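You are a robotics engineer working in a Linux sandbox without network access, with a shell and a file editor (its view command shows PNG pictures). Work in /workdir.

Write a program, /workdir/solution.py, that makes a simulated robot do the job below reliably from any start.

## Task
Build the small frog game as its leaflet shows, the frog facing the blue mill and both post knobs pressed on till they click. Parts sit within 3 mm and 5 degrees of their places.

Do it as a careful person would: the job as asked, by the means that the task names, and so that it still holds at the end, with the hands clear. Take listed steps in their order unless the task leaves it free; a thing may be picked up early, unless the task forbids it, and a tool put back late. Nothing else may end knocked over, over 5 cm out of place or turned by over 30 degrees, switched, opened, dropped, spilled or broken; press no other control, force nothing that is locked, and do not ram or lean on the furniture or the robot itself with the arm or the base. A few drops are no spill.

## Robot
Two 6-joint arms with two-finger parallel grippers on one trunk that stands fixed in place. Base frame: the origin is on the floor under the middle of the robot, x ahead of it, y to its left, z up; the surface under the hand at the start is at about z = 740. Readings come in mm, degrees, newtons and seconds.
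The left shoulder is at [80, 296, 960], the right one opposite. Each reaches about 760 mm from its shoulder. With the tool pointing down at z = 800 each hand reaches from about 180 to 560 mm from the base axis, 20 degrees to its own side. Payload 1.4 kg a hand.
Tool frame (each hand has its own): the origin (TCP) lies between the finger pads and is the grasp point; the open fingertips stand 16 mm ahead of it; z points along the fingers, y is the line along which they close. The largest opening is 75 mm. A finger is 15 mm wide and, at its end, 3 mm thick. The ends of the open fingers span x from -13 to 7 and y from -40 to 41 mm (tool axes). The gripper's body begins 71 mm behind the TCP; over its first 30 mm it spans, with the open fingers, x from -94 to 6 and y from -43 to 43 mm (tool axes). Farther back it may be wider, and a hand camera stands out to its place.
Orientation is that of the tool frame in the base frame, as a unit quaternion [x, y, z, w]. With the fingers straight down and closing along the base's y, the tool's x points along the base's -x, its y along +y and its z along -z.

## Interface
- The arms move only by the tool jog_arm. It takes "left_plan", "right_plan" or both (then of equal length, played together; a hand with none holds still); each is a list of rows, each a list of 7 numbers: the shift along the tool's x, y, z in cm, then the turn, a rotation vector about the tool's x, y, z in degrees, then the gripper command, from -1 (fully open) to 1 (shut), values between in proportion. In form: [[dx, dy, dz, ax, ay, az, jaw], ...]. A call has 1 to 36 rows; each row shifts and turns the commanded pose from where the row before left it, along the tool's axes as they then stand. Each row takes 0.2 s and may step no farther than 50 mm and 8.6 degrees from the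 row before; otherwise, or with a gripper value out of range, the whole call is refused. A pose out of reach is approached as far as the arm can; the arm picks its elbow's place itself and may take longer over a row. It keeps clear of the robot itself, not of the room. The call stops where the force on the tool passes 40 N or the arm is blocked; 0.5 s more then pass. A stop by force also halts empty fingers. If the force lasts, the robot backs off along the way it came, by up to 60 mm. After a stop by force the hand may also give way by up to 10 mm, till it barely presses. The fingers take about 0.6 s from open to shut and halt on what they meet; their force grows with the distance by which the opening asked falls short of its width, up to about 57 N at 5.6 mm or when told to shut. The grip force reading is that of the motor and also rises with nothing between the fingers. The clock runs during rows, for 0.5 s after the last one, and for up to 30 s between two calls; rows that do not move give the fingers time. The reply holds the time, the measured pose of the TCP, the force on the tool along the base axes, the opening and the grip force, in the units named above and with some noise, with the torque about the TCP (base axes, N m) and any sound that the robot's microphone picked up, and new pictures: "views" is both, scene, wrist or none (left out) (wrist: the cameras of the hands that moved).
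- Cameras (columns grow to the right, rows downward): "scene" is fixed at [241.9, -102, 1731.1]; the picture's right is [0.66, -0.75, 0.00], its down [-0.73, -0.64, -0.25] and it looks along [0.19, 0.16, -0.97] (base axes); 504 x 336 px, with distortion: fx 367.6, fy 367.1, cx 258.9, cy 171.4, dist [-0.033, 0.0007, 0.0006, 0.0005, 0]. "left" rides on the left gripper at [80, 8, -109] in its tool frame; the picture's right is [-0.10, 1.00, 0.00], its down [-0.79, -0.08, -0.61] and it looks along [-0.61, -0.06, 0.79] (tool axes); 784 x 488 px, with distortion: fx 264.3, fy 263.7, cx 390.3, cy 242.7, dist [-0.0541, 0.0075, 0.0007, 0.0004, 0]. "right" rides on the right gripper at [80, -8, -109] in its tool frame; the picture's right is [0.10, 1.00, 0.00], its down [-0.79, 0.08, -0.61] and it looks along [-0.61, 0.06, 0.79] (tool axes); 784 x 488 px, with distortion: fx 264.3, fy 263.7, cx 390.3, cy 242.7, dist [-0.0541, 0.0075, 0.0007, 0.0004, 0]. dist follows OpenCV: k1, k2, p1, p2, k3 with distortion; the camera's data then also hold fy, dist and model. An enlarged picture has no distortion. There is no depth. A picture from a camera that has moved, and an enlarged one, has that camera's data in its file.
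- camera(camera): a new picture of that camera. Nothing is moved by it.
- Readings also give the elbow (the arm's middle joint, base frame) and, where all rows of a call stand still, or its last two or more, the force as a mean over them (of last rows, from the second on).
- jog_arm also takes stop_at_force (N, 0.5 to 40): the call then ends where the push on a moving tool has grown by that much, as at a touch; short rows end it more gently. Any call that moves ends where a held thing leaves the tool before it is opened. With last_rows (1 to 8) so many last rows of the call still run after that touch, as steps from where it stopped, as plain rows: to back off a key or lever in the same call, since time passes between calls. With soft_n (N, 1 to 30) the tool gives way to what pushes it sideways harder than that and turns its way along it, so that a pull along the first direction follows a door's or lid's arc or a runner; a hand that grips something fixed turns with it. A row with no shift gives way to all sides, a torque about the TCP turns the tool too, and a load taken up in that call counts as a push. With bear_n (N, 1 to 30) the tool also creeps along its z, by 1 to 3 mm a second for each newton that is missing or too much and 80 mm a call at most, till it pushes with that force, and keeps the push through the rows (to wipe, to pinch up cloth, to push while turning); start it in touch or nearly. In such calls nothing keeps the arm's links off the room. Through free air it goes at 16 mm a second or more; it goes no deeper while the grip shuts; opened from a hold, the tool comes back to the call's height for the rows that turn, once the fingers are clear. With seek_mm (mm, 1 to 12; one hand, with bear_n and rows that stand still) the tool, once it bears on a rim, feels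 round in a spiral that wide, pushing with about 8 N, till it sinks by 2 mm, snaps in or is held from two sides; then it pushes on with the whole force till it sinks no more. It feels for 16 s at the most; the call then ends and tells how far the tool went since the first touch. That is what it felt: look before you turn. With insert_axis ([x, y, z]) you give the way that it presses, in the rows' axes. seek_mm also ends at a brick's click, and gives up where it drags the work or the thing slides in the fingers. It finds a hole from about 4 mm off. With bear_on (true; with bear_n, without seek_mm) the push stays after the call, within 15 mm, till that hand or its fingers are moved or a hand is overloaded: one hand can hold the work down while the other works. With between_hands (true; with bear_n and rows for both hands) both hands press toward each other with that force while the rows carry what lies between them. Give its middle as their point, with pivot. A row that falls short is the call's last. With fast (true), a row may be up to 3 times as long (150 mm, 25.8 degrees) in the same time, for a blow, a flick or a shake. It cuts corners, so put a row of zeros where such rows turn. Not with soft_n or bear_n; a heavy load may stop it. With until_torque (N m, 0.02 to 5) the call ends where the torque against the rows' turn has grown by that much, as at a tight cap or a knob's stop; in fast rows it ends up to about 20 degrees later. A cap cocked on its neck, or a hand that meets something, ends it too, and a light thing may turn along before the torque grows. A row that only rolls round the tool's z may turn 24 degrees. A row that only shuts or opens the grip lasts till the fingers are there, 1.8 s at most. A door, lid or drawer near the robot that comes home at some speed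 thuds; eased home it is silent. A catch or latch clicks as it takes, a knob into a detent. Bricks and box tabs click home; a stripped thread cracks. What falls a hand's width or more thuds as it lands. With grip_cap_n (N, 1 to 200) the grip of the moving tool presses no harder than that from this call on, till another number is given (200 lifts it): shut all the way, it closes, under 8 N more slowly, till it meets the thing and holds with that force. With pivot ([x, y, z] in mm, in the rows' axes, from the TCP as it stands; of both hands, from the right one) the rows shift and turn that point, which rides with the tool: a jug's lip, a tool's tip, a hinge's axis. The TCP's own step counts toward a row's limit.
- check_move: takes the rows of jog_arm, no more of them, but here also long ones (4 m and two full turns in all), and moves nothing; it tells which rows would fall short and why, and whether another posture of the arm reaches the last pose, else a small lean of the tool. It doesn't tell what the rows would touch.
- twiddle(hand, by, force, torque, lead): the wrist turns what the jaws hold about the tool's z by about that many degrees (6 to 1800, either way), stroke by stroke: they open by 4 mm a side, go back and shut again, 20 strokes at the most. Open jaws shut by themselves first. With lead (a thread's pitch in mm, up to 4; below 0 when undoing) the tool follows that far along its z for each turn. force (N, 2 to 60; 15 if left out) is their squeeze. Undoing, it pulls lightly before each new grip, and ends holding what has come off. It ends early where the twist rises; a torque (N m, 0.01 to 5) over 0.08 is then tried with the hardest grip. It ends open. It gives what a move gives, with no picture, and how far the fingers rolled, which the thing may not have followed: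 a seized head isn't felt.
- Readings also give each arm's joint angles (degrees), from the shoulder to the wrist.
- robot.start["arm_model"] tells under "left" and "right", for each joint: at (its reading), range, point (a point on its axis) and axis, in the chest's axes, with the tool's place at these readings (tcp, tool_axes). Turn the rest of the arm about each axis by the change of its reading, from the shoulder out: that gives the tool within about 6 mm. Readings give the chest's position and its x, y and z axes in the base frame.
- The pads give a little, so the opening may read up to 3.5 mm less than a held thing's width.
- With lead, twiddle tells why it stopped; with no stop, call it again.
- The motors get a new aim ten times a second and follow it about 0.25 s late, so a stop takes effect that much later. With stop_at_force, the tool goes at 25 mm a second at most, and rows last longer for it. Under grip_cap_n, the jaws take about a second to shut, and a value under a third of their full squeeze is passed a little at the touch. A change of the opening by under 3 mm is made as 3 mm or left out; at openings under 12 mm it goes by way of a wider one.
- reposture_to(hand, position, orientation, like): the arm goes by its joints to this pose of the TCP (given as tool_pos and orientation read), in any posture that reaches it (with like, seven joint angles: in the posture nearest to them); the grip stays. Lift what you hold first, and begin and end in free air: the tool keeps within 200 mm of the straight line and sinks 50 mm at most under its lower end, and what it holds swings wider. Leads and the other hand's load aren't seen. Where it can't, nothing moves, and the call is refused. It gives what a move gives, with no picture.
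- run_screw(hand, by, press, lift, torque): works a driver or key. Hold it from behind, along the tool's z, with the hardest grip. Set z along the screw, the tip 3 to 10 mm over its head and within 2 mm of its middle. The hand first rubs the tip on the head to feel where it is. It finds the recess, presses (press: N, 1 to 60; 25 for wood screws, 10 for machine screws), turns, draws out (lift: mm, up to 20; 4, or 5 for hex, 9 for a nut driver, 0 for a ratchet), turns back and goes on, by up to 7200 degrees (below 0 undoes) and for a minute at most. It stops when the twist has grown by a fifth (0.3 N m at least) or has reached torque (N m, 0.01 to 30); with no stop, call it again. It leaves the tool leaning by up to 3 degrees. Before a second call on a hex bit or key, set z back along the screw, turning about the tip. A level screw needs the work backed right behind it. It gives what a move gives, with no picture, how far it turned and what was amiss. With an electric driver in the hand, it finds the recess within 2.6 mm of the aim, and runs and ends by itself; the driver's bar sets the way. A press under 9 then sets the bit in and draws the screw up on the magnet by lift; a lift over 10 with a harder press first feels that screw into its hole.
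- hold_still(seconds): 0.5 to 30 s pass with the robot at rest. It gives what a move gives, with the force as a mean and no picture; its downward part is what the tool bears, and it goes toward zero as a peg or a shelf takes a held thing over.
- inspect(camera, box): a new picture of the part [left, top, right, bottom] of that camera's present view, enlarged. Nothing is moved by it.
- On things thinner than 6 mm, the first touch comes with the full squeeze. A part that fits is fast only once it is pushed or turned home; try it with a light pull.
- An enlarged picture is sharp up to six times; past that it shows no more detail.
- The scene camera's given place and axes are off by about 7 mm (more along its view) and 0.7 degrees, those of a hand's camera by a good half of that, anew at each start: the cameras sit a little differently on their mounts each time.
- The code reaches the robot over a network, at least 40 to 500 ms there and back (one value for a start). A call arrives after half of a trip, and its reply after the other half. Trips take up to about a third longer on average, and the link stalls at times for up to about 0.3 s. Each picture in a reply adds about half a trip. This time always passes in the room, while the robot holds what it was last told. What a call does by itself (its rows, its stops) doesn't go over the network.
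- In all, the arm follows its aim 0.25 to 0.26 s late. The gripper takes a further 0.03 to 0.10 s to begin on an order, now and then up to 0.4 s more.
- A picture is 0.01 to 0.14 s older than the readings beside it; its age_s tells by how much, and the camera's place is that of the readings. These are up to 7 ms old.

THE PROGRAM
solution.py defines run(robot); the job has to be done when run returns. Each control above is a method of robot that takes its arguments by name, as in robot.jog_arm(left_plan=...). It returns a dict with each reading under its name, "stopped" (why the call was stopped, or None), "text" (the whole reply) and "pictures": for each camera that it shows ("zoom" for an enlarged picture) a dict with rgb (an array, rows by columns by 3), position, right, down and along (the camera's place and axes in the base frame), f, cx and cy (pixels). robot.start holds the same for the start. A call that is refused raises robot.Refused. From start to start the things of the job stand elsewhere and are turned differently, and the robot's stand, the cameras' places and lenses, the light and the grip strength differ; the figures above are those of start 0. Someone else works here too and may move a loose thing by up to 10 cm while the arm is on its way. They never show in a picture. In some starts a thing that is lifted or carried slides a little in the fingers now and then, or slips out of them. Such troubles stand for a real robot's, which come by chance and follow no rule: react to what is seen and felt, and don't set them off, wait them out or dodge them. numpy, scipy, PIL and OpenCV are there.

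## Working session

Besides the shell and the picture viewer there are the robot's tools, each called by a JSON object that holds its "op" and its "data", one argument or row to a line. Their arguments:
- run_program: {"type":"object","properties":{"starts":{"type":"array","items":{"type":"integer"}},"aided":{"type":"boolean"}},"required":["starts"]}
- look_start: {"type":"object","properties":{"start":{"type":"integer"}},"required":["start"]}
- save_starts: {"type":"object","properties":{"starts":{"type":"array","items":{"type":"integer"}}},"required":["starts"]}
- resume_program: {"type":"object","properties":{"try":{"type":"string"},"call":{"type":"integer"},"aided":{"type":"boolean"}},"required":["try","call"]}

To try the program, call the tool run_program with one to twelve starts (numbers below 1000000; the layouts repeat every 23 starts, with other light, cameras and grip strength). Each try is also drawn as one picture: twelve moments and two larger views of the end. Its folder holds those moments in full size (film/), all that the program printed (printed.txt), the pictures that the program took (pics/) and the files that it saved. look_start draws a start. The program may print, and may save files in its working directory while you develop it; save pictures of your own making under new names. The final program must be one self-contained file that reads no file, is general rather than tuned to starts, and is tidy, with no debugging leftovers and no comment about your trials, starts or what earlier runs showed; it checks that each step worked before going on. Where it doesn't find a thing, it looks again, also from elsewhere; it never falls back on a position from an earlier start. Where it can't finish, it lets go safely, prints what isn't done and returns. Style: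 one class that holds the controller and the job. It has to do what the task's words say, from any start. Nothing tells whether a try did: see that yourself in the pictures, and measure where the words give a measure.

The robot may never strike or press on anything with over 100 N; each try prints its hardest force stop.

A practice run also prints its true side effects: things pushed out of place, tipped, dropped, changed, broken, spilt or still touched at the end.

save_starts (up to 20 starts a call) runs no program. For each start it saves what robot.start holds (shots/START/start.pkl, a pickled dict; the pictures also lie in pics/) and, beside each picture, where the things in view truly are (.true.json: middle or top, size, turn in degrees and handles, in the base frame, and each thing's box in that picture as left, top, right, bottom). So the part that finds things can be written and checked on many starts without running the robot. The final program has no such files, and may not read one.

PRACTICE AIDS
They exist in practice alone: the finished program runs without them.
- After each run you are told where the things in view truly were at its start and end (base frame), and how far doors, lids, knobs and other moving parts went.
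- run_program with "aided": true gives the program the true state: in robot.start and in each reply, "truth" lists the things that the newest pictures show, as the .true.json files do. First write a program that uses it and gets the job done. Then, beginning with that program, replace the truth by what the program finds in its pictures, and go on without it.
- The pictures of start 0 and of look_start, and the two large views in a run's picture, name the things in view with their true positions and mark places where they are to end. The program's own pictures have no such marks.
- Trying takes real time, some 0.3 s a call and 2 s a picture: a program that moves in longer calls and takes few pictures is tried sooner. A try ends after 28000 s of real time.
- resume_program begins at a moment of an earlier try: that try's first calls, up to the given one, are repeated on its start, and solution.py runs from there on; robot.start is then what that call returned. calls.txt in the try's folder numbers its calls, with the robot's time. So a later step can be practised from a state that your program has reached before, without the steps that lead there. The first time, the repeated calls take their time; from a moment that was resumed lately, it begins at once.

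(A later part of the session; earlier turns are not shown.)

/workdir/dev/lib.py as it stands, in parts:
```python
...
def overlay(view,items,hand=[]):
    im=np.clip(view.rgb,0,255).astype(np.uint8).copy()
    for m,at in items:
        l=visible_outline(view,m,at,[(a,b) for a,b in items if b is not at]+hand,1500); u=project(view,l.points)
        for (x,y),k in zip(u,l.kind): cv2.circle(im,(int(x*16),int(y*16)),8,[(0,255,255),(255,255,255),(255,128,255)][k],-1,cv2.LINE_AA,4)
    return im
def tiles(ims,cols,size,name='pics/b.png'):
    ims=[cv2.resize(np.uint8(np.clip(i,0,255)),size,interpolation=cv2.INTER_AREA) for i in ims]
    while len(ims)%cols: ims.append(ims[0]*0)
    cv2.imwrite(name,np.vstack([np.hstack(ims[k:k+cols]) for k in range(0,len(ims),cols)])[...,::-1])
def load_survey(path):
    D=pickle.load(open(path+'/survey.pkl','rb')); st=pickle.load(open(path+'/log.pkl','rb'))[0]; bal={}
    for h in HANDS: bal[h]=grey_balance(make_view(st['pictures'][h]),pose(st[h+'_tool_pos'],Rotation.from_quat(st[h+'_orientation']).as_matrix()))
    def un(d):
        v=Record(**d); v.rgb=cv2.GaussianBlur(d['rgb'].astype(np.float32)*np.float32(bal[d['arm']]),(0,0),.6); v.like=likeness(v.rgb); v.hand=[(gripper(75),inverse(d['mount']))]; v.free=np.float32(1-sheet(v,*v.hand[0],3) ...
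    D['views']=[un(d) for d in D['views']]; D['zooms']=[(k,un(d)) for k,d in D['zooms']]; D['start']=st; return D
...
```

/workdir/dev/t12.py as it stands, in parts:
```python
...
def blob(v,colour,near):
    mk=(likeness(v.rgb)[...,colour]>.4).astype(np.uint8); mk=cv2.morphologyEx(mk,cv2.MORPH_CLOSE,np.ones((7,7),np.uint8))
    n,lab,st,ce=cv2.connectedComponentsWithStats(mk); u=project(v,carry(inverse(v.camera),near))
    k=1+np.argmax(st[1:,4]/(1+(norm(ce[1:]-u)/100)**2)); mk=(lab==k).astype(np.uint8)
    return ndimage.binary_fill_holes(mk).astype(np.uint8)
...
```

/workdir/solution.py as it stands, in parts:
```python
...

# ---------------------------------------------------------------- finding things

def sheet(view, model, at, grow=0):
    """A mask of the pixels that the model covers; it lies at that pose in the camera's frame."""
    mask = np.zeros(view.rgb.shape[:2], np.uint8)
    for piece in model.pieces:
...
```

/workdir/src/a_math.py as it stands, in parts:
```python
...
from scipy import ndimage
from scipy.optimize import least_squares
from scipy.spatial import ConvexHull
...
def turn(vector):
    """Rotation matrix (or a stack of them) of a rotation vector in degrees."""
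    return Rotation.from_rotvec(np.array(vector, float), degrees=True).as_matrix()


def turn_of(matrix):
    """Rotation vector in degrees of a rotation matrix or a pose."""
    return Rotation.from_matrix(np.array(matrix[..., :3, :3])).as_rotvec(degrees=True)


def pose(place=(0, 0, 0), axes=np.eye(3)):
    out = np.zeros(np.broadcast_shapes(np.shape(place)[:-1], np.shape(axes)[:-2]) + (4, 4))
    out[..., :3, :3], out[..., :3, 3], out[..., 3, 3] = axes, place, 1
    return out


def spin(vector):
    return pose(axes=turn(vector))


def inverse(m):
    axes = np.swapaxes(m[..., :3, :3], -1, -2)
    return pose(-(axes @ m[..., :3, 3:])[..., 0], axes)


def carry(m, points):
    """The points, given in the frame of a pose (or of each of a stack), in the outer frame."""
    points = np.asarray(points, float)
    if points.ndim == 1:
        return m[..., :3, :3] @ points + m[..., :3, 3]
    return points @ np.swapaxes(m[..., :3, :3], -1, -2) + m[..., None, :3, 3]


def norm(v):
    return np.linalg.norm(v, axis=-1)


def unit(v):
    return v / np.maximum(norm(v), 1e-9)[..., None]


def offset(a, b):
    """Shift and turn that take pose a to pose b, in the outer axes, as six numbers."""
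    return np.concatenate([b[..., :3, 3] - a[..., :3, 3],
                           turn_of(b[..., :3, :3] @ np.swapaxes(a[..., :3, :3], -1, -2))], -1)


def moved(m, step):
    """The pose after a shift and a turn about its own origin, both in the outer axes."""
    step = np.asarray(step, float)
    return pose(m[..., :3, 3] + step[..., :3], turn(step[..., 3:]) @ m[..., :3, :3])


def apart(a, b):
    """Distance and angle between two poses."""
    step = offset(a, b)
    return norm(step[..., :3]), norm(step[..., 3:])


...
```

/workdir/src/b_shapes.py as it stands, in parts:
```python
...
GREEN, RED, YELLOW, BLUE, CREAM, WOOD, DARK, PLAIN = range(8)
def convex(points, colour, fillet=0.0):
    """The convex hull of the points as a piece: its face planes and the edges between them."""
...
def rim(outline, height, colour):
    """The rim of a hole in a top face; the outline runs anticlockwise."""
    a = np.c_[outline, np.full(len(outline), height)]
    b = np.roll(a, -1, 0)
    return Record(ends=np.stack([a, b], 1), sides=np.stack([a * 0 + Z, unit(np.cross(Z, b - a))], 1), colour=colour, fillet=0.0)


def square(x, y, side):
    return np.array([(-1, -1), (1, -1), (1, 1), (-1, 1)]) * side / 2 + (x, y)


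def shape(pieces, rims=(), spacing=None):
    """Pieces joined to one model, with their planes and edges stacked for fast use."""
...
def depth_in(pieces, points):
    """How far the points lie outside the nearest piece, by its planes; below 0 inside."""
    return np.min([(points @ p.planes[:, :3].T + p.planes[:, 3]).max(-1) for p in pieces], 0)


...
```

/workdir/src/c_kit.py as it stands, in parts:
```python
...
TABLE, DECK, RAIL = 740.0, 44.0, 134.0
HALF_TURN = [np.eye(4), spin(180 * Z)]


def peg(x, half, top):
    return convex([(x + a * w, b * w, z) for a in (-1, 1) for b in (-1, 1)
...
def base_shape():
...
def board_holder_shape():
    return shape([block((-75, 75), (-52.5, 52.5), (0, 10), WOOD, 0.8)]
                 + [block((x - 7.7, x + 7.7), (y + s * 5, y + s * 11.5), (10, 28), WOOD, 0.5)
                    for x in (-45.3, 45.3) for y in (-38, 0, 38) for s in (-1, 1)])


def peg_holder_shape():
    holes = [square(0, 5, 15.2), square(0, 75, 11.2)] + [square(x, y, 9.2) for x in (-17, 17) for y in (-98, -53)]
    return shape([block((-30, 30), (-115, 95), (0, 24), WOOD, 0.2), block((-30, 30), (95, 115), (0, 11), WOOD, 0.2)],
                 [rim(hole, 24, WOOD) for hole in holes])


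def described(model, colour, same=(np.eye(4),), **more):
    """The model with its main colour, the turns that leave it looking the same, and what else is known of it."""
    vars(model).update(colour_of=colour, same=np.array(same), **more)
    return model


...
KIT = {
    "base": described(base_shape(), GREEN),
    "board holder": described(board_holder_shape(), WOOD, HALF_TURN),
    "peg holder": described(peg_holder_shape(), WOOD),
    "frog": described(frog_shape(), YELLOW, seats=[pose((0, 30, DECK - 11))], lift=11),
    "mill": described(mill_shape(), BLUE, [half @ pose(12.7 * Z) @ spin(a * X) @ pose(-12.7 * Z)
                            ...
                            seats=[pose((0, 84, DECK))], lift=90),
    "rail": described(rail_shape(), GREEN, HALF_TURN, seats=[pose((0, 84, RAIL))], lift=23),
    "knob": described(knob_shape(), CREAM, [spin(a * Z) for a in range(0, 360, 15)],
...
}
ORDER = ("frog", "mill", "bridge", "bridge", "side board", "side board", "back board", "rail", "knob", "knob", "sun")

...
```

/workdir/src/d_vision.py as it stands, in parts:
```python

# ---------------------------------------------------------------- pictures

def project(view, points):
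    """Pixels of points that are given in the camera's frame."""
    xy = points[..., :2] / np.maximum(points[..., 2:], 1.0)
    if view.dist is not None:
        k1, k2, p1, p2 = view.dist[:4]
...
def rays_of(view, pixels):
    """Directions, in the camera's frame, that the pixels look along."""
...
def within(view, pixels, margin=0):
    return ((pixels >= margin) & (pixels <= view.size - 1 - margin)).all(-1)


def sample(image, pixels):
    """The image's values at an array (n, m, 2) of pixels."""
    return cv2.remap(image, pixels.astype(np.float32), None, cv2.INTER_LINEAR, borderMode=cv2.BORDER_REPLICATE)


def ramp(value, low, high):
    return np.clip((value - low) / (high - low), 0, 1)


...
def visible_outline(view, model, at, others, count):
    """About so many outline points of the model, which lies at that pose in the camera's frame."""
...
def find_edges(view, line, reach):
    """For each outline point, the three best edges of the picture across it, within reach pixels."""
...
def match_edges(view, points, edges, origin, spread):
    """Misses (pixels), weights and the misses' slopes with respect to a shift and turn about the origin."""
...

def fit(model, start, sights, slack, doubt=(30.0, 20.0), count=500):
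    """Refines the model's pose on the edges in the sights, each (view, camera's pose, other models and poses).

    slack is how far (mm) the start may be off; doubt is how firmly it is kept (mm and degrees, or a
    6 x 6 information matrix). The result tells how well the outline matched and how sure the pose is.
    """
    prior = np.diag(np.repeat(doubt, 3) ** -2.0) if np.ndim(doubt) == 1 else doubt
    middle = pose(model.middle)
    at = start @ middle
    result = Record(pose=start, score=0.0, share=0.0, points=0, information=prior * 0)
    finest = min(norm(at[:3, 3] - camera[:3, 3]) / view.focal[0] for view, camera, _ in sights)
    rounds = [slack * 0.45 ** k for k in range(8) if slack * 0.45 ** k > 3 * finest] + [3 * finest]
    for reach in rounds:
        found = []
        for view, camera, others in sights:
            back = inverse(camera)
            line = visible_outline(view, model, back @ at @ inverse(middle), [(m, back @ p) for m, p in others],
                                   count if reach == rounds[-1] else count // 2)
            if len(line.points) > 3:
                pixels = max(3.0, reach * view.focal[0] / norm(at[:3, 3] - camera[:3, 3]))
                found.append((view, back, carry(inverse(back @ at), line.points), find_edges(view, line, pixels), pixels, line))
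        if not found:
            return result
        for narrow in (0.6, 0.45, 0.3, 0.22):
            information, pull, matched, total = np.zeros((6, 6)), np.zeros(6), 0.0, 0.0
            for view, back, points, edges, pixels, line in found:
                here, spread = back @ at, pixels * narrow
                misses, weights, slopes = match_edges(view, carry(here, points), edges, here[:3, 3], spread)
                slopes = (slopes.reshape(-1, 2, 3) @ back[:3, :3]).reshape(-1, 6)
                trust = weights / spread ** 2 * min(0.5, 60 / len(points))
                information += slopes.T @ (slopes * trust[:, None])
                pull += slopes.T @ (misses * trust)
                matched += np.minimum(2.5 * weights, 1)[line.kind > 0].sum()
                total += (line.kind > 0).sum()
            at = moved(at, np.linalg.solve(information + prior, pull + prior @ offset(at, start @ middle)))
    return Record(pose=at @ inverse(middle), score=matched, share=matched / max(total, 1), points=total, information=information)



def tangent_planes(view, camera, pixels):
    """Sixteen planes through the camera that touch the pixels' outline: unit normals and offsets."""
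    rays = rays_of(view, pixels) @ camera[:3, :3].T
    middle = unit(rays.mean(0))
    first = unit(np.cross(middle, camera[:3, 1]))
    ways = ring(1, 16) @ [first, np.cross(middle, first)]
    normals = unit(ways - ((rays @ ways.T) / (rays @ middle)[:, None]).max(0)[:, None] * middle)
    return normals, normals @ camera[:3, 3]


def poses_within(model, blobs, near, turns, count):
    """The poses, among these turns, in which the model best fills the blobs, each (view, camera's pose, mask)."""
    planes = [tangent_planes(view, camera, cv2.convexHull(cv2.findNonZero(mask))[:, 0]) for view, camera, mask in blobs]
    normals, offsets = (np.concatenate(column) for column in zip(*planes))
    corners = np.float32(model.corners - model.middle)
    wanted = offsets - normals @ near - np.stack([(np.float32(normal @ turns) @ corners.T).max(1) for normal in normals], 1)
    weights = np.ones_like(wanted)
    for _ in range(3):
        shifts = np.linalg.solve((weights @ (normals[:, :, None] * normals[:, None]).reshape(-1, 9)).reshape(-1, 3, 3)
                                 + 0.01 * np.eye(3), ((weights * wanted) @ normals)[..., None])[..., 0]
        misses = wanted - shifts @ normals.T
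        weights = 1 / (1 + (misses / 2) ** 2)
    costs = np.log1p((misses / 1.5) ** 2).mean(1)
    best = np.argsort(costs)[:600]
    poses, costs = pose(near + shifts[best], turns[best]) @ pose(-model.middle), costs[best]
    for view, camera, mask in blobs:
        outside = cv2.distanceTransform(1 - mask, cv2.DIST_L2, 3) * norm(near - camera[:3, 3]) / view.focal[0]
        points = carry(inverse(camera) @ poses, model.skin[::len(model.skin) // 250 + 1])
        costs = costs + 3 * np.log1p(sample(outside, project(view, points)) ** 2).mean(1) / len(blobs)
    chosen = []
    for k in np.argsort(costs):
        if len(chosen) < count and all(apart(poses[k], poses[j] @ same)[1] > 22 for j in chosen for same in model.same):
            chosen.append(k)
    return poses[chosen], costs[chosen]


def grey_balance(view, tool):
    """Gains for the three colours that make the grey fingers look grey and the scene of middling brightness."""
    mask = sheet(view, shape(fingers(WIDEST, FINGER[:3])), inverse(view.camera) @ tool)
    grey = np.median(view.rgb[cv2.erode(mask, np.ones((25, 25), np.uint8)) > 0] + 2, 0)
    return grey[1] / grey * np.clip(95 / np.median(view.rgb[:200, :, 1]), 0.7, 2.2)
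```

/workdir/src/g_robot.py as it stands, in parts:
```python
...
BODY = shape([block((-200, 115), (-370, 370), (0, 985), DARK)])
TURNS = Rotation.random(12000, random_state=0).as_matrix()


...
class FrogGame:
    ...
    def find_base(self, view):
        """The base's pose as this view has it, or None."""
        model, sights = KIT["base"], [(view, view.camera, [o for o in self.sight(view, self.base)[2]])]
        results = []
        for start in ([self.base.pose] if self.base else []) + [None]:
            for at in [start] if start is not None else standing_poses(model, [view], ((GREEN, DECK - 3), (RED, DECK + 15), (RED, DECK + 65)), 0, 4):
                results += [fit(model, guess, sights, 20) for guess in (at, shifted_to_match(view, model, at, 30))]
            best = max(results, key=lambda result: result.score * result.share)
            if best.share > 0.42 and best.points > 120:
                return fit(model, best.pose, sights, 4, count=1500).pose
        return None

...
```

View /workdir/pics/b.png

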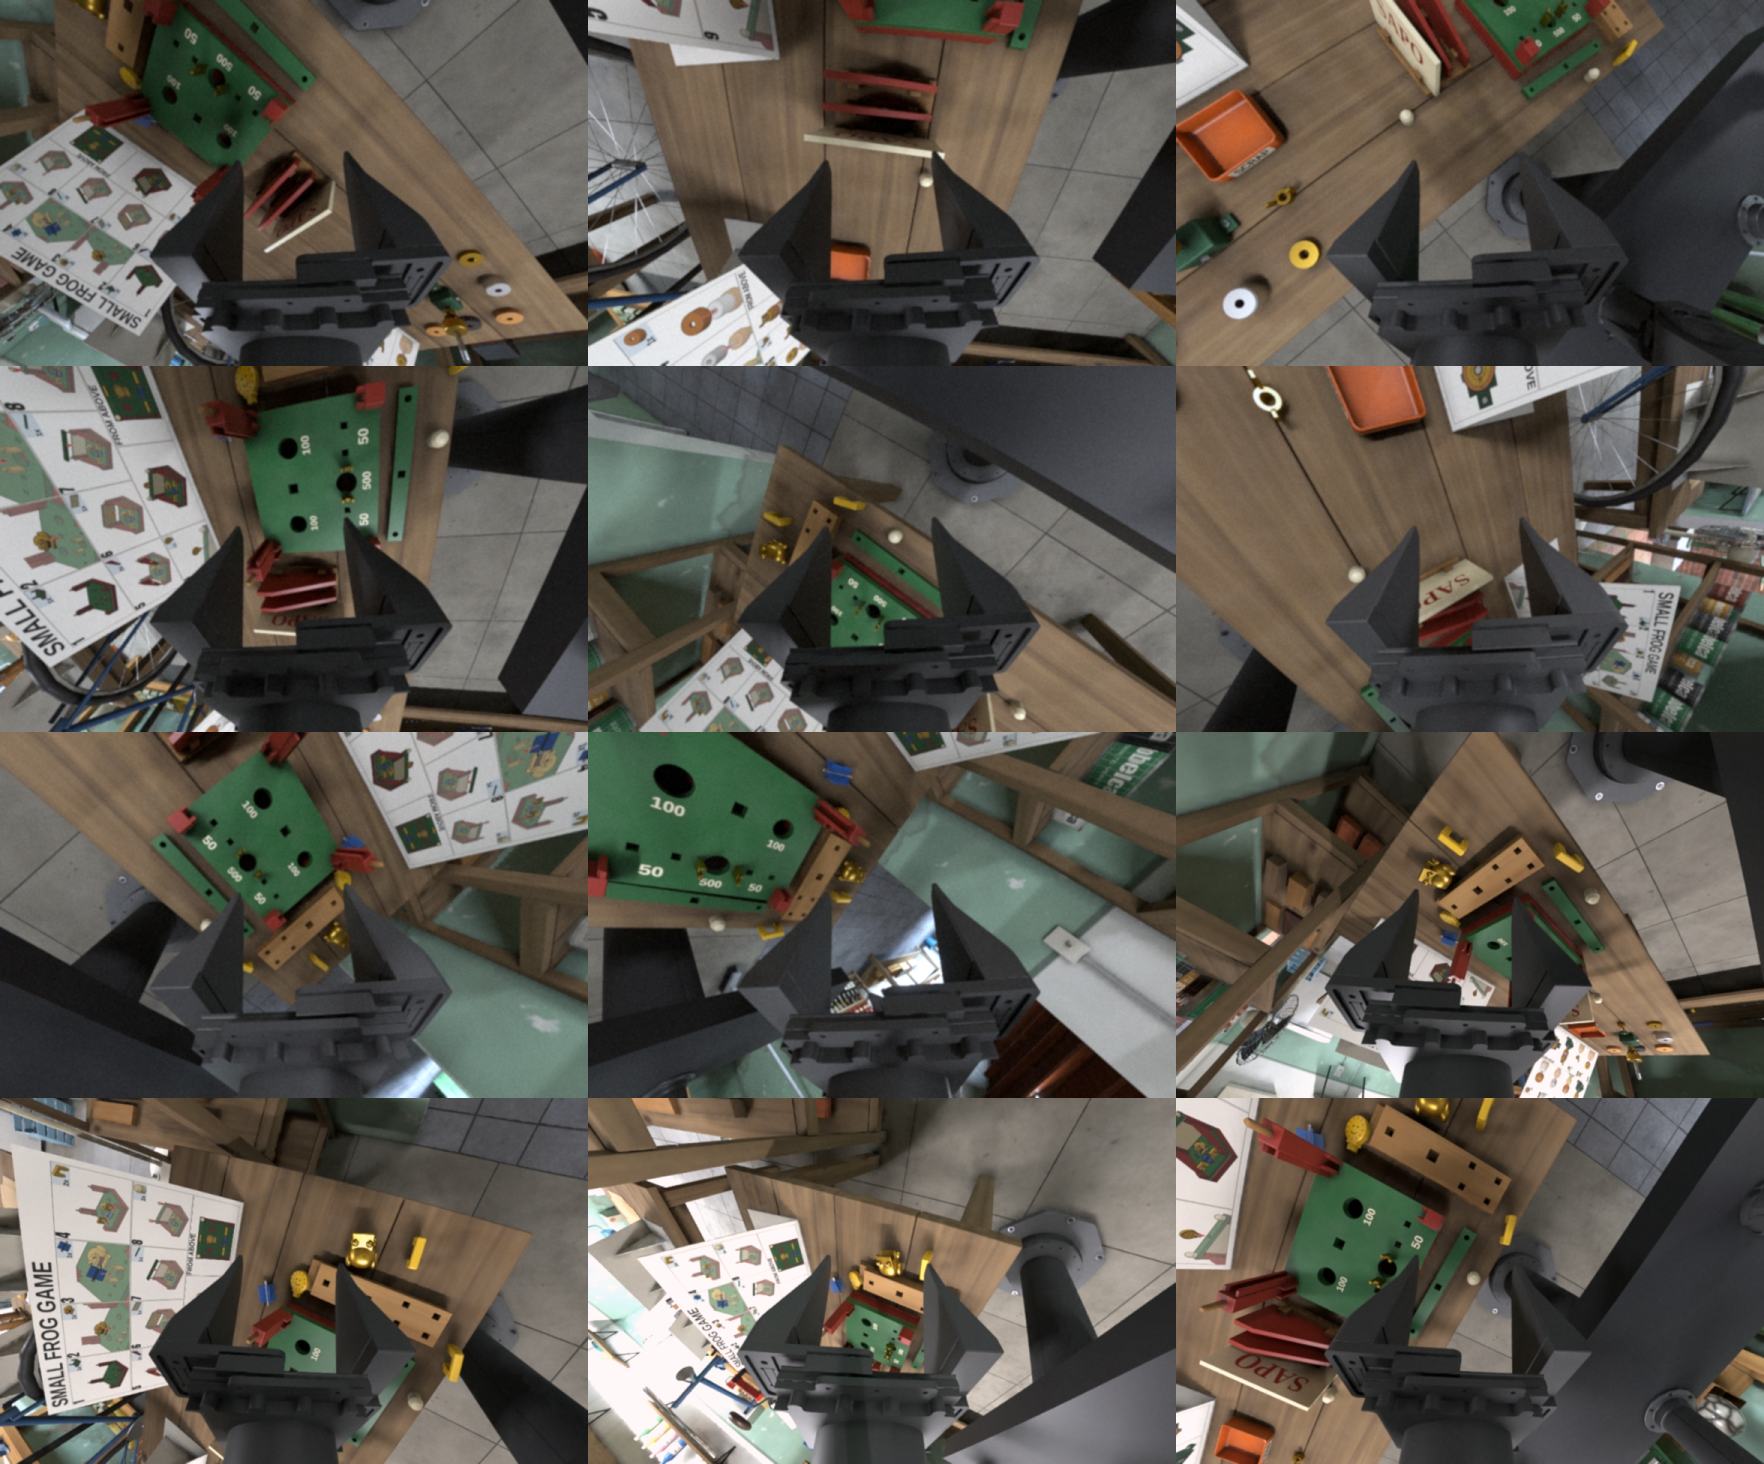

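```bash
cd /workdir && export OMP_NUM_THREADS=1 && cat > src/f_find.py <<'E'
# ---------------------------------------------------------------- finding things

def sheet(view, model, at, grow=0):
    """A mask of the pixels that the model covers; it lies at that pose in the camera's frame."""
    mask = np.zeros(view.rgb.shape[:2], np.uint8)
    for piece in model.pieces:
        points = carry(at, piece.points)
        if points[:, 2].max() > 20:
            pixels = np.clip(project(view, points), -4000, 4000)
            cv2.fillConvexPoly(mask, cv2.convexHull(np.int32(np.round(pixels))), 1)
    return cv2.dilate(mask, np.ones((2 * grow + 1,) * 2, np.uint8))


def uncovered(view, covers):
    """A mask of the pixels that neither the hand nor one of these models, each with its pose, covers."""
    mask = view.free.copy()
    for model, at in covers:
        mask[sheet(view, model, inverse(view.camera) @ at, 2) > 0] = 0
    return mask


def table_grid(cell):
    """Points over the part of the table that the arms can reach, as an array (x, y, 3)."""
    return np.stack(np.meshgrid(np.arange(140, 780, cell), np.arange(-540, 540, cell), [TABLE], indexing="ij"), -1)[:, :, 0]


def votes(views, maps, masks, points):
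    """The mean of the views' maps at the points, and by how many views each point is seen."""
    total, count = 0.0, 0.0
    for view, values, mask in zip(views, maps, masks):
        inside = carry(inverse(view.camera), points)
        pixels = project(view, inside)
        seen = within(view, pixels, 2) & (inside[..., 2] > 0.45 * norm(inside)) & (norm(inside) < 620)
        seen = seen * sample(mask, pixels)
        total, count = total + seen * sample(values, pixels), count + seen
    return total / np.maximum(count, 1e-6), count


def colour_map(view, colour):
    """Where a wide view shows the colour. Cream has to be lighter than what lies round it, and holes darker."""
    values = np.ascontiguousarray(view.like[..., colour])
    light = view.rgb[..., 1] + 5
    if colour == CREAM:
        return values * ramp(light / cv2.morphologyEx(light, cv2.MORPH_OPEN, np.ones((45, 45))), 1.25, 1.7)
    if colour == DARK:
        return ramp(light / cv2.morphologyEx(light, cv2.MORPH_CLOSE, np.ones((19, 19))), 0.75, 0.4)
    return values


def standing_poses(model, views, covers, count):
    """Upright poses on the table at which the model's level slices, each (colour, z), best match the views."""
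    cell = 4.0
    grid = table_grid(cell)
    side = np.arange(-int(model.radius / cell) - 4, int(model.radius / cell) + 5) * cell
    patch = np.stack(np.meshgrid(side, side, [0.0], indexing="ij"), -1)[:, :, 0]
    masks = [uncovered(view, covers) for view in views]
    scores, yaws = 0.0, np.arange(0, 360 // len(model.same), 3)
    for colour, z in model.slices:
        mean, seen = votes(views, [colour_map(view, colour) for view in views], masks, grid + z * Z)
        if colour == DARK:
            depth = norm(patch[:, :, None, :2] - model.holes).min(-1) - 4
        else:
            depth = depth_in([p for p in model.pieces if p.colour == colour], patch + z * Z)
        inside, beside = ramp(depth, 2, -2), (depth > 5) & (depth < 17)
        stamp = np.float32(inside / inside.sum() - beside / beside.sum())
        middle = (len(side) - 1) / 2
        scores = scores + np.array([
            cv2.filter2D(np.float32((mean - 0.2) * np.minimum(seen / min(len(views), 2), 1)), -1,
                         cv2.warpAffine(stamp, cv2.getRotationMatrix2D((middle, middle), float(yaw), 1), stamp.shape),
                         borderType=cv2.BORDER_CONSTANT) for yaw in yaws])
    peaks = np.argwhere(scores == ndimage.maximum_filter(scores, (9, 7, 7), mode="wrap"))
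    peaks = peaks[np.argsort(-scores[tuple(peaks.T)])[:count]]
    return [pose(grid[i, j], turn(yaws[k] * Z)) for k, i, j in peaks]


def colour_spots(views, colour, covers, floor, region):
    """Points a little above the floor's height, in the region of the table's grid, at which the views agree on the colour.

    Each comes with its strength.
    """
    grid = table_grid(4.0) + floor * Z
    maps, masks = [colour_map(view, colour) for view in views], [uncovered(view, covers) for view in views]
    heights, scores = (6, 15, 26, 38), []
    for z in heights:
        mean, seen = votes(views, maps, masks, grid + z * Z)
        scores.append(ndimage.gaussian_filter(mean * ramp(seen, 0.9, 2) * seen / (seen + 0.5), 1.2) * region(grid))
    best = np.max(scores, 0)
    spots = []
    for i, j in sorted(np.argwhere((best == ndimage.maximum_filter(best, 5)) & (best > 0.2)), key=lambda p: -best[tuple(p)]):
        point = grid[i, j] + heights[np.argmax([score[i, j] for score in scores])] * Z
        if all(norm(point - other)[()] > 34 for other, _ in spots):
            spots.append((point, best[i, j]))
    return spots


def blob_at(view, colour, point, radius, covers):
    """The patch of the colour that the view shows at the point, as a mask that reaches no farther than the radius."""
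    inside = carry(inverse(view.camera), point)
    scale = view.focal[0] * norm(inside) / inside[2] ** 2
    middle = np.int32(project(view, inside)).tolist()
    near, far = (cv2.circle(np.zeros(view.rgb.shape[:2], np.uint8), middle, int(r * scale), 1, -1) for r in (radius / 4, radius))
    mask = np.uint8(cv2.GaussianBlur(view.like[..., colour], (0, 0), 0.4 * scale) * uncovered(view, covers) > 0.45) & far
    _, labels = cv2.connectedComponents(mask)
    touching = np.bincount(labels[(near & mask) > 0], minlength=2)
    return np.uint8(np.isin(labels, np.flatnonzero(touching > max(0.15 * touching.max(), 12 * scale ** 2))))


def overlap(model, at, blobs):
    """How well the model, at that pose, covers the blobs and no more, from 0 to 1."""
    shares = []
    for view, camera, mask in blobs:
        drawn = sheet(view, model, inverse(camera) @ at) * (view.free > 0)
        shares.append((drawn & mask).sum() / max((drawn | mask).sum(), 1))
    return np.mean(shares)


def recognise(model, point, sights, covers):
    """The model's best fit to what the sights show at the point; its merit tells how good that is."""
    blobs = [(view, camera, blob_at(view, model.colour_of, point, max(1.5 * model.radius, 44), covers)) for view, camera, _ in sights]
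    blobs = [blob for blob in blobs if blob[2].any()]
    if not blobs:
        return Record(merit=0.0)
    starts = list(poses_within(model, blobs, point, TURNS, 6)[0])
    if len(model.same) > 8:
        starts.append(pose(np.r_[point[:2], TABLE]))
    results = [fit(model, start, sights, 5, count=300) for start in starts]
    for result in results:
        sunk = max(TABLE - 3 - carry(result.pose, model.corners)[:, 2].min(), 0)
        result.merit = result.share * (0.3 + overlap(model, result.pose, blobs)) / (1 + sunk / 8)
    return max(results, key=lambda result: result.merit)


def shifted_to_match(view, model, at, reach):
    """The pose swung about the camera, by up to reach pixels, so that its outline best parts its colours from the rest."""
    line = visible_outline(view, model, inverse(view.camera) @ at, view.hand, 300)
    keep = (line.kind == 1) & (line.colour != PLAIN)
    if keep.sum() < 5:
        return at
    pixels, colours = project(view, line.points[keep]), line.colour[keep]
    normals = unit(project(view, line.points[keep] + 0.05 * line.across[keep]) - pixels)
    shifts = np.array(list(itertools.product(np.linspace(-reach, reach, 31), repeat=2)))
    inner, outer = (np.clip(pixels + shifts[:, None] + k * max(1, reach / 30) * normals, 0, view.size - 1).astype(int) for k in (-1.5, 2.5))
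    gains = (view.like[inner[..., 1], inner[..., 0], colours] - view.like[outer[..., 1], outer[..., 0], colours]).sum(1)
    before, after = rays_of(view, pixels.mean(0) + [(0, 0), shifts[gains.argmax()]])
    return view.camera @ spin(np.degrees(np.cross(before, after))) @ inverse(view.camera) @ at
E
python3 - <<'E'
import re
p='/workdir/src/c_kit.py'; s=open(p).read()
s=s.replace('''    "base": described(base_shape(), GREEN),
    "board holder": described(board_holder_shape(), WOOD, HALF_TURN),
    "peg holder": described(peg_holder_shape(), WOOD),
''','''    "base": described(base_shape(), GREEN, slices=((GREEN, DECK - 3), (RED, DECK + 15), (RED, DECK + 65))),
    "board holder": described(board_holder_shape(), WOOD, HALF_TURN),
    "peg holder": described(peg_holder_shape(), WOOD, slices=((DARK, 24),), holes=np.array(PEG_HOLES)[:, :2]),
''')
s=s.replace('''    holes = [square(0, 5, 15.2), square(0, 75, 11.2)] + [square(x, y, 9.2) for x in (-17, 17) for y in (-98, -53)]
''','').replace("[rim(hole, 24, WOOD) for hole in holes])","[rim(square(*hole), 24, WOOD) for hole in PEG_HOLES])")
s=s.replace('''HALF_TURN = [np.eye(4), spin(180 * Z)]
''','''HALF_TURN = [np.eye(4), spin(180 * Z)]
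PEG_HOLES = [(0, 5, 15.2), (0, 75, 11.2)] + [(x, y, 9.2) for x in (-17, 17) for y in (-98, -53)]
SLOTS = [pose((0, y, 10)) for y in (-38, 0, 38)]
''')
s=s.replace('seats=[pose((0, 84, RAIL))], lift=23)','seats=[pose((0, 84, RAIL))], lift=23, slices=((GREEN, 10),))')
s=s.replace('''ORDER = (''','''BOARDS = described(shape([convex(carry(slot, piece.points), piece.colour, piece.fillet) for slot, kind in
                          zip(SLOTS, ("side board", "side board", "back board")) for piece in KIT[kind].pieces]),
                   RED, slices=((RED, 36), (RED, 60), (CREAM, 92)))
ORDER = (''')
open(p,'w').write(s)
p='/workdir/src/g_robot.py'; s=open(p).read()
s=s.replace('TURNS = Rotation.random(12000, random_state=0).as_matrix()\n','')
s=s.replace("standing_poses(model, [view], ((GREEN, DECK - 3), (RED, DECK + 15), (RED, DECK + 65)), 0, 4)","standing_poses(model, [view], [], 4)")
open(p,'w').write(s)
p='/workdir/src/f_find.py'; s=open(p).read()
s=s.replace('finding things\n','finding things\n\nTURNS = Rotation.random(12000, random_state=0).as_matrix()\n\n',1).replace('norm(point - other)[()]','norm(point - other)')
open(p,'w').write(s)
E
cat > dev/t19.py <<'E'
exec(open('dev/lib.py').read())
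def desc(p): return '(%.1f %.1f %.1f yaw %.1f tilt %.1f)'%(*p[:3,3],np.degrees(np.arctan2(p[1,0],p[0,0])),np.degrees(np.arccos(np.clip(p[2,2],-1,1))))
for run in sys.argv[1:]:
    D=load_survey(run); V=D['views']; known=[(KIT['base'],D['base'])]
    for x in D['truth']: print(x['name'][:12],carry(D['M'],x['centre']).round(),x['yaw'],end='; ')
    print()
    for name,m in(('boards',BOARDS),('rail',KIT['rail']),('peg',KIT['peg holder'])):
        t=time.time(); P=standing_poses(m,V,known,3); t1=time.time()-t
        S=[(v,v.camera,[(a,v.camera@b) for a,b in v.hand]+known) for v in V]
        R=[fit(m,p,S,10,count=300) for p in P]
        print(name,round(t1,1),round(time.time()-t,1),[(desc(r.pose),round(r.share,2),r.points) for r in R])
        known=known+[(m,max(R,key=lambda r:r.share*r.score).pose)]
    for c in(YELLOW,BLUE,CREAM):
        t=time.time(); sp=colour_spots(V,c,known[:2],0,lambda g:1); print(c,round(time.time()-t,1),[(p.round().tolist(),round(s,2)) for p,s in sp[:12]])
    for k,x in enumerate(D['small']):
        S=[(v,v.camera,[(a,v.camera@b) for a,b in v.hand]+known) for j,v in D['zooms'] if j==k]; pt=carry(D['M'],x['centre'])+(3,-3,3)
        for kind in ('knob',) if 'knob' in x['name'] else ('mill',) if 'mill' in x['name'] else ('frog','bridge','sun'):
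            t=time.time(); r=recognise(KIT[kind],pt,S,[]); print('  ',x['name'],len(S),kind,round(r.merit,2),round(r.share,2),desc(r.pose),round(time.time()-t,1))
E
python3 dev/t19.py runs/014_start11 runs/014_start12
```

```text
small frog g [499.  16. 818.] -90.0; brass frog [ 497. -236.  764.] 14.0; blue mill [640. -96. 753.] -65.0; yellow bridg [ 425. -258.  760.] -83.0; sloping side [546. 193. 785.] -2.0; yellow bridg [ 309. -125.  760.] 106.0; sloping side [547. 231. 785.] -2.0; lettered bac [549. 269. 794.] -2.0; top rail [365.  16. 746.] -92.0; yellow sun [ 581. -139.  752.] 7.0; post knob [318. -27. 753.] 60.0; post knob [462. 337. 753.] 172.0; peg holder [ 458. -164.  752.] -90.0; board holder [547. 231. 754.] -2.0; piston wing  [475. 566. 751.] -90.0; brass follow [385. 596. 745.] -90.0; scrap tray [595. 565. 753.] -90.0; frog game le [829. -34. 873.] -85.0; 
boards 1.2 1.5 [('(546.5 231.7 739.9 yaw -1.7 tilt 0.8)', np.float64(0.51), np.float64(1286.0)), ('(603.7 193.6 741.3 yaw -179.4 tilt 1.8)', np.float64(0.09), np.float64(1188.0)), ('(548.9 307.1 740.4 yaw 178.1 tilt 0.3)', np.float64(0.22), np.float64(1078.0))]
rail 0.3 0.5 [('(365.1 16.3 738.5 yaw 87.9 tilt 2.1)', np.float64(0.74), np.float64(1012.0)), ('(474.8 -529.0 733.9 yaw -0.1 tilt 2.2)', np.float64(0.03), np.float64(429.0)), ('(433.4 -519.0 740.2 yaw 13.0 tilt 4.4)', np.float64(0.02), np.float64(422.0))]
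peg 0.5 0.8 [('(458.3 -164.3 738.3 yaw -90.1 tilt 0.2)', np.float64(0.54), np.float64(1409.0)), ('(307.1 -164.2 738.0 yaw 90.0 tilt 0.2)', np.float64(0.23), np.float64(1355.0)), ('(610.3 197.5 739.7 yaw -90.3 tilt 3.2)', np.float64(0.1), np.float64(603.0))]
2 0.3 [([580.0, -148.0, 746.0], np.float32(0.92)), ([500.0, -232.0, 746.0], np.float32(0.91)), ([312.0, -136.0, 766.0], np.float32(0.87)), ([424.0, -244.0, 766.0], np.float32(0.86))]
3 0.3 [([640.0, -96.0, 746.0], np.float32(0.91)), ([760.0, -168.0, 766.0], np.float32(0.36)), ([752.0, -8.0, 778.0], np.float32(0.27))]
4 0.4 [([316.0, -28.0, 755.0], np.float32(0.9)), ([776.0, -28.0, 778.0], np.float32(0.83)), ([460.0, 340.0, 755.0], np.float32(0.77)), ([728.0, 124.0, 755.0], np.float32(0.62)), ([708.0, 108.0, 778.0], np.float32(0.55)), ([444.0, 312.0, 778.0], np.float32(0.32)), ([776.0, 164.0, 755.0], np.float32(0.24)), ([716.0, -388.0, 746.0], np.float32(0.21)), ([728.0, 76.0, 766.0], np.float32(0.21))]
   brass frog 2 frog 0.19 0.24 (497.4 -231.1 734.0 yaw 15.6 tilt 2.1) 0.3
   brass frog 2 bridge 0.1 0.13 (515.3 -229.0 773.7 yaw 104.1 tilt 92.9) 0.3
   brass frog 2 sun 0.14 0.15 (486.9 -258.6 791.6 yaw 179.5 tilt 118.1) 0.2
   blue mill 3 mill 0.07 0.16 (642.2 -109.8 757.2 yaw -1.5 tilt 102.7) 0.4
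   yellow bridge 2 frog 0.01 0.05 (407.3 -271.7 738.2 yaw -39.9 tilt 62.7) 0.3
   yellow bridge 2 bridge 0.25 0.28 (425.1 -259.8 734.7 yaw -82.5 tilt 0.8) 0.2
   yellow bridge 2 sun 0.22 0.2 (426.4 -280.3 775.2 yaw 93.6 tilt 117.8) 0.2
   yellow bridge 2 frog 0.01 0.08 (296.1 -139.9 728.8 yaw -25.7 tilt 65.2) 0.3
   yellow bridge 2 bridge 0.71 0.6 (308.3 -126.4 737.1 yaw 106.0 tilt 0.5) 0.2
   yellow bridge 2 sun 0.35 0.31 (301.5 -103.3 773.0 yaw 99.5 tilt 115.4) 0.2
   yellow sun 2 frog 0.03 0.1 (568.6 -142.6 726.2 yaw -77.8 tilt 33.8) 0.3
   yellow sun 2 bridge 0.1 0.13 (561.9 -143.9 762.1 yaw -77.1 tilt 122.0) 0.3
   yellow sun 2 sun 0.34 0.31 (578.2 -115.4 753.4 yaw 11.6 tilt 99.2) 0.2
   post knob 3 knob 0.59 0.5 (316.5 -28.2 737.5 yaw 102.4 tilt 0.3) 1.1
   post knob 2 knob 0.28 0.37 (462.8 338.5 735.8 yaw 54.9 tilt 2.1) 1.5
small frog g [472. -78. 818.] -89.0; brass frog [263.   6. 763.] 5.0; blue mill [ 407. -360.  753.] 95.0; yellow bridg [ 475. -336.  760.] -54.0; sloping side [535.  75. 785.] 5.0; yellow bridg [ 649. -303.  760.] -144.0; sloping side [532. 113. 785.] 5.0; lettered bac [528. 151. 794.] 5.0; top rail [318. -55. 746.] -98.0; yellow sun [ 598. -249.  766.] 34.0; post knob [413. 237. 753.] 7.0; post knob [307. 195. 753.] -138.0; peg holder [ 416. -255.  752.] -90.0; board holder [532. 113. 754.] 5.0; piston wing  [429. 475. 751.] -90.0; brass follow [339. 505. 745.] -90.0; scrap tray [549. 475. 753.] -90.0; frog game le [738. -22. 873.] -89.0; piston space [339. 605. 752.] -90.0; 
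boards 1.1 1.5 [('(530.6 114.2 738.9 yaw 5.6 tilt 0.2)', np.float64(0.49), np.float64(1859.0)), ('(499.3 99.3 740.6 yaw -23.4 tilt 1.2)', np.float64(0.09), np.float64(1751.0)), ('(574.8 75.4 742.9 yaw -179.9 tilt 3.0)', np.float64(0.1), np.float64(1781.0))]
rail 0.3 0.5 [('(318.0 -55.4 738.5 yaw 82.1 tilt 0.5)', np.float64(0.72), np.float64(907.0)), ('(413.8 -529.7 736.6 yaw -0.5 tilt 3.2)', np.float64(0.05), np.float64(408.0)), ('(379.0 -491.1 743.5 yaw 156.6 tilt 5.3)', np.float64(0.04), np.float64(427.0))]
peg 0.5 0.8 [('(415.8 -255.0 739.3 yaw -89.6 tilt 0.2)', np.float64(0.62), np.float64(1299.0)), ('(264.8 -255.9 739.5 yaw 90.4 tilt 0.1)', np.float64(0.26), np.float64(1073.0)), ('(370.7 -236.5 739.9 yaw 90.1 tilt 1.2)', np.float64(0.13), np.float64(1179.0))]
2 0.3 [([272.0, 0.0, 766.0], np.float32(0.94)), ([596.0, -252.0, 766.0], np.float32(0.92)), ([656.0, -292.0, 778.0], np.float32(0.89)), ([480.0, -344.0, 766.0], np.float32(0.88)), ([340.0, 476.0, 766.0], np.float32(0.52)), ([424.0, 456.0, 755.0], np.float32(0.5)), ([328.0, 508.0, 746.0], np.float32(0.43)), ([684.0, 464.0, 778.0], np.float32(0.4)), ([720.0, 488.0, 755.0], np.float32(0.35)), ([420.0, -252.0, 766.0], np.float32(0.32)), ([764.0, 528.0, 755.0], np.float32(0.27)), ([492.0, -220.0, 766.0], np.float32(0.22))]
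3 0.3 [([408.0, -356.0, 755.0], np.float32(0.92)), ([660.0, -148.0, 766.0], np.float32(0.43)), ([660.0, 12.0, 778.0], np.float32(0.25))]
4 0.4 [([684.0, -8.0, 778.0], np.float32(0.7)), ([416.0, 240.0, 755.0], np.float32(0.49)), ([308.0, 200.0, 755.0], np.float32(0.37)), ([612.0, -332.0, 746.0], np.float32(0.32)), ([356.0, 496.0, 778.0], np.float32(0.26)), ([420.0, 500.0, 755.0], np.float32(0.25)), ([440.0, 536.0, 755.0], np.float32(0.25)), ([440.0, 104.0, 746.0], np.float32(0.25)), ([336.0, 524.0, 746.0], np.float32(0.24)), ([632.0, -192.0, 746.0], np.float32(0.23)), ([352.0, 28.0, 746.0], np.float32(0.23)), ([440.0, -336.0, 746.0], np.float32(0.22))]
   brass frog 2 frog 0.37 0.33 (284.5 1.3 773.3 yaw 5.6 tilt 112.0) 0.3
   brass frog 2 bridge 0.12 0.15 (277.4 17.7 764.6 yaw 120.8 tilt 79.8) 0.2
   brass frog 2 sun 0.17 0.19 (239.8 14.9 781.1 yaw 62.1 tilt 106.3) 0.2
   blue mill 2 mill 0.62 0.54 (394.4 -362.6 750.6 yaw -84.6 tilt 90.4) 0.3
   yellow bridge 2 frog 0.02 0.06 (470.7 -356.8 744.3 yaw -14.5 tilt 69.3) 0.3
   yellow bridge 2 bridge 0.59 0.47 (474.7 -336.9 737.6 yaw -54.1 tilt 1.3) 0.2
   yellow bridge 2 sun 0.35 0.31 (487.5 -353.5 778.3 yaw 124.5 tilt 120.3) 0.2
   yellow bridge 3 frog 0.02 0.05 (642.3 -298.7 731.0 yaw -110.0 tilt 38.6) 0.4
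   yellow bridge 3 bridge 0.56 0.46 (647.5 -301.9 738.8 yaw -143.2 tilt 1.0) 0.3
   yellow bridge 3 sun 0.24 0.23 (666.7 -287.4 775.6 yaw -136.6 tilt 116.8) 0.3
   yellow sun 2 frog 0.02 0.08 (616.7 -232.3 733.3 yaw -145.1 tilt 51.4) 0.3
   yellow sun 2 bridge 0.25 0.25 (584.9 -259.3 755.5 yaw 18.2 tilt 70.8) 0.2
   yellow sun 2 sun 0.82 0.66 (596.6 -248.3 739.4 yaw -144.9 tilt 0.6) 0.2
   post knob 2 knob 0.09 0.13 (377.8 230.0 785.0 yaw 129.8 tilt 109.8) 1.0
   post knob 2 knob 0.13 0.21 (311.0 193.2 738.9 yaw -124.7 tilt 25.5) 1.1
```

```bash
cd /workdir && export OMP_NUM_THREADS=1 && python3 - <<'E'
p='/workdir/src/d_vision.py'; s=open(p).read()
a=s.index('def fit('); b=s.index('def tangent_planes')
s=s[:a]+'''def fit(model, start, sights, slack, doubt=(30.0, 20.0), count=500):
    """Refines the model's pose on the edges in the sights, each (view, camera's pose, other models and poses).

    slack is how far (mm) the start may be off; doubt is how firmly it is kept (mm and degrees, or a
    6 x 6 information matrix). Each of several cameras may be a little out of place. The result tells
    how well the outline matched and how sure the pose is.
    """
    size = 6 + 3 * len(sights)
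    prior = np.eye(size) * (WOBBLE if len(sights) > 1 else 1e-3) ** -2.0
    prior[:6, :6] = np.diag(np.repeat(doubt, 3) ** -2.0) if np.ndim(doubt) == 1 else doubt
    middle = pose(model.middle)
    at, nudges = start @ middle, np.zeros((len(sights), 3))
    finest = min(norm(at[:3, 3] - camera[:3, 3]) / view.focal[0] for view, camera, _ in sights)
    rounds = [slack * 0.45 ** k for k in range(8) if slack * 0.45 ** k > 3 * finest] + [3 * finest]
    for reach in rounds:
        found = []
        for k, (view, camera, others) in enumerate(sights):
            back = inverse(camera)
            here = back @ pose(nudges[k]) @ at
            line = visible_outline(view, model, here @ inverse(middle), [(m, back @ p) for m, p in others],
                                   count if reach == rounds[-1] else count // 2)
            if len(line.points) > 3:
                pixels = max(3.0, reach * view.focal[0] / norm(here[:3, 3]))
                found.append((k, view, back, carry(inverse(here), line.points), find_edges(view, line, pixels), pixels, line))
        if not found:
            return Record(pose=start, score=0.0, share=0.0, points=0, information=np.zeros((6, 6)))
        for narrow in (0.6, 0.45, 0.3, 0.22):
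            information, pull, matched, total = np.zeros((size, size)), np.zeros(size), 0.0, 0
            for k, view, back, points, edges, pixels, line in found:
                here, spread = back @ pose(nudges[k]) @ at, pixels * narrow
                misses, weights, slopes = match_edges(view, carry(here, points), edges, here[:3, 3], spread)
                slopes = (slopes.reshape(-1, 2, 3) @ back[:3, :3]).reshape(-1, 6)
                slopes = np.c_[slopes, np.kron(np.eye(len(sights))[k], slopes[:, :3])]
                trust = weights / spread ** 2 * min(0.5, 60 / len(points))
                information += slopes.T @ (slopes * trust[:, None])
                pull += slopes.T @ (misses * trust)
                matched += np.minimum(2.5 * weights, 1)[line.kind > 0].sum()
                total += (line.kind > 0).sum()
            step = np.linalg.solve(information + prior, pull + prior @ np.r_[offset(at, start @ middle), -nudges.ravel()])
            at, nudges = moved(at, step[:6]), nudges + step[6:].reshape(-1, 3)
    return Record(pose=at @ inverse(middle), score=matched, share=matched / max(total, 1), points=total, information=information[:6, :6])


'''+s[b:]
s=s.replace('''- pictures

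''','''- pictures

WOBBLE = 2.0        # mm by which views from different postures disagree


''',1)
a=s.index('def poses_within('); b=s.index('def grey_balance')
s=s[:a]+'''def poses_within(model, blobs, near, turns, count):
    """The poses, among these turns, in which the model best fills the blobs, each (view, camera's pose, mask)."""
    planes = [tangent_planes(view, camera, cv2.convexHull(cv2.findNonZero(mask))[:, 0]) for view, camera, mask in blobs]
    normals, offsets = (np.concatenate(column) for column in zip(*planes))
    slopes = np.c_[normals, block_diag(*[normal for normal, _ in planes])]
    size, corners = slopes.shape[1], np.float32(model.corners - model.middle)
    prior = np.diag(np.r_[[0.004] * 3, [WOBBLE ** -2] * (size - 3)])
    wanted = offsets - normals @ near - np.stack([(np.float32(normal @ turns) @ corners.T).max(1) for normal in normals], 1)
    weights = np.ones_like(wanted)
    for _ in range(3):
        shifts = np.linalg.solve((weights @ (slopes[:, :, None] * slopes[:, None]).reshape(-1, size * size)).reshape(-1, size, size)
                                 + prior, ((weights * wanted) @ slopes)[..., None])[..., 0]
        misses = wanted - shifts @ slopes.T
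        weights = 1 / (1 + (misses / 2) ** 2)
    costs = np.log1p((misses / 1.5) ** 2).mean(1)
    best = np.argsort(costs)[:600]
    poses, costs, shifts = pose(near + shifts[best, :3], turns[best]) @ pose(-model.middle), costs[best], shifts[best]
    for k, (view, camera, mask) in enumerate(blobs, 1):
        outside = cv2.distanceTransform(1 - mask, cv2.DIST_L2, 3) * norm(near - camera[:3, 3]) / view.focal[0]
        points = carry(inverse(camera) @ pose(shifts[:, 3 * k:3 * k + 3]) @ poses, model.skin[::len(model.skin) // 250 + 1])
        pixels = project(view, points)
        costs = costs + 3 * np.log1p((sample(outside, pixels) * sample(view.open, pixels)) ** 2).mean(1) / len(blobs)
    chosen = []
    for k in np.argsort(costs):
        if len(chosen) < count and all(apart(poses[k], poses[j] @ model.same)[1].min() > 22 for j in chosen):
            chosen.append(k)
    return poses[chosen]


'''+s[b:]
s=s.replace('view.open','view.free')
open(p,'w').write(s)
p='/workdir/src/a_math.py'; s=open(p).read()
s=s.replace('from scipy.optimize','from scipy.linalg import block_diag\nfrom scipy.optimize')
s=s.replace('''    return np.concatenate([b[..., :3, 3] - a[..., :3, 3],
''','''    return np.concatenate([b[..., :3, 3] - a[..., :3, 3],
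''')
s=s.replace('''    return Rotation.from_matrix(np.array(matrix[..., :3, :3])).as_rotvec(degrees=True)''','''    axes = matrix[..., :3, :3]
    return Rotation.from_matrix(np.array(axes).reshape(-1, 3, 3)).as_rotvec(degrees=True).reshape(axes.shape[:-1])''')
open(p,'w').write(s)
p='/workdir/src/f_find.py'; s=open(p).read()
s=s.replace("TURNS, 6)[0])","TURNS, 6))")
open(p,'w').write(s)
E
cat > dev/t20.py <<'E'
exec(open('dev/lib.py').read())
def desc(p): return '(%.1f %.1f %.1f yaw %.1f tilt %.1f)'%(*p[:3,3],np.degrees(np.arctan2(p[1,0],p[0,0])),np.degrees(np.arccos(np.clip(p[2,2],-1,1))))
ims=[]
for run in sys.argv[1:]:
    D=load_survey(run); V=D['views']; known=[(KIT['base'],D['base'])]
    for k,x in enumerate(D['small']):
        S=[(v,v.camera,[(a,v.camera@b) for a,b in v.hand]+known) for j,v in D['zooms'] if j==k]; pt=carry(D['M'],x['centre'])+(3,-3,3); R=[]
        for kind in ('knob',) if 'knob' in x['name'] else ('mill',) if 'mill' in x['name'] else ('frog','bridge','sun'):
            r=recognise(KIT[kind],pt,S,[]); r.kind=kind; R.append(r)
        r=max(R,key=lambda r:r.merit); print(x['name'],len(S),r.kind,[round(float(q.merit),2) for q in R],round(r.share,2),desc(r.pose))
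        for v,c,_ in S[:2]:
            im=overlay(v,[(KIT[r.kind],inverse(c)@r.pose)]); b=blob_at(v,KIT[r.kind].colour_of,pt,44,[])
            cv2.drawContours(im,cv2.findContours(b,cv2.RETR_LIST,cv2.CHAIN_APPROX_NONE)[0],-1,(255,0,0),2); ims.append(im[:,148:636])
tiles(ims,7,(220,220))
E
python3 dev/t20.py runs/014_start11 runs/014_start12
```

```text
brass frog 2 frog [0.49, 0.08, 0.08] 0.45 (495.9 -231.9 736.9 yaw 14.3 tilt 0.1)
blue mill 3 mill [0.06] 0.14 (644.9 -107.3 758.2 yaw -18.0 tilt 105.7)
yellow bridge 2 bridge [0.01, 0.78, 0.28] 0.67 (424.5 -258.7 738.6 yaw 97.4 tilt 0.2)
yellow bridge 2 bridge [0.02, 0.68, 0.39] 0.59 (309.4 -126.1 739.1 yaw 106.3 tilt 1.9)
yellow sun 2 sun [0.02, 0.13, 0.66] 0.57 (577.6 -114.1 752.1 yaw -171.4 tilt 93.3)
post knob 3 knob [0.75] 0.74 (316.0 -26.8 735.8 yaw 6.9 tilt 0.8)
post knob 2 knob [0.18] 0.32 (470.4 339.2 739.6 yaw -165.7 tilt 35.1)
brass frog 2 frog [0.55, 0.12, 0.14] 0.48 (285.0 1.9 770.5 yaw 5.4 tilt 110.8)
blue mill 2 mill [0.79] 0.78 (419.7 -360.5 748.8 yaw -84.5 tilt 89.9)
yellow bridge 2 bridge [0.01, 0.82, 0.39] 0.7 (474.3 -335.4 741.1 yaw -54.1 tilt 0.1)
yellow bridge 3 bridge [0.02, 0.71, 0.3] 0.62 (648.8 -302.1 736.9 yaw -143.0 tilt 0.7)
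yellow sun 2 sun [0.01, 0.14, 0.93] 0.75 (596.5 -248.2 740.3 yaw -145.0 tilt 0.5)
post knob 2 knob [0.04] 0.07 (381.6 229.0 799.4 yaw -33.1 tilt 156.3)
post knob 2 knob [0.22] 0.27 (309.7 195.7 744.0 yaw -111.2 tilt 27.0)
```

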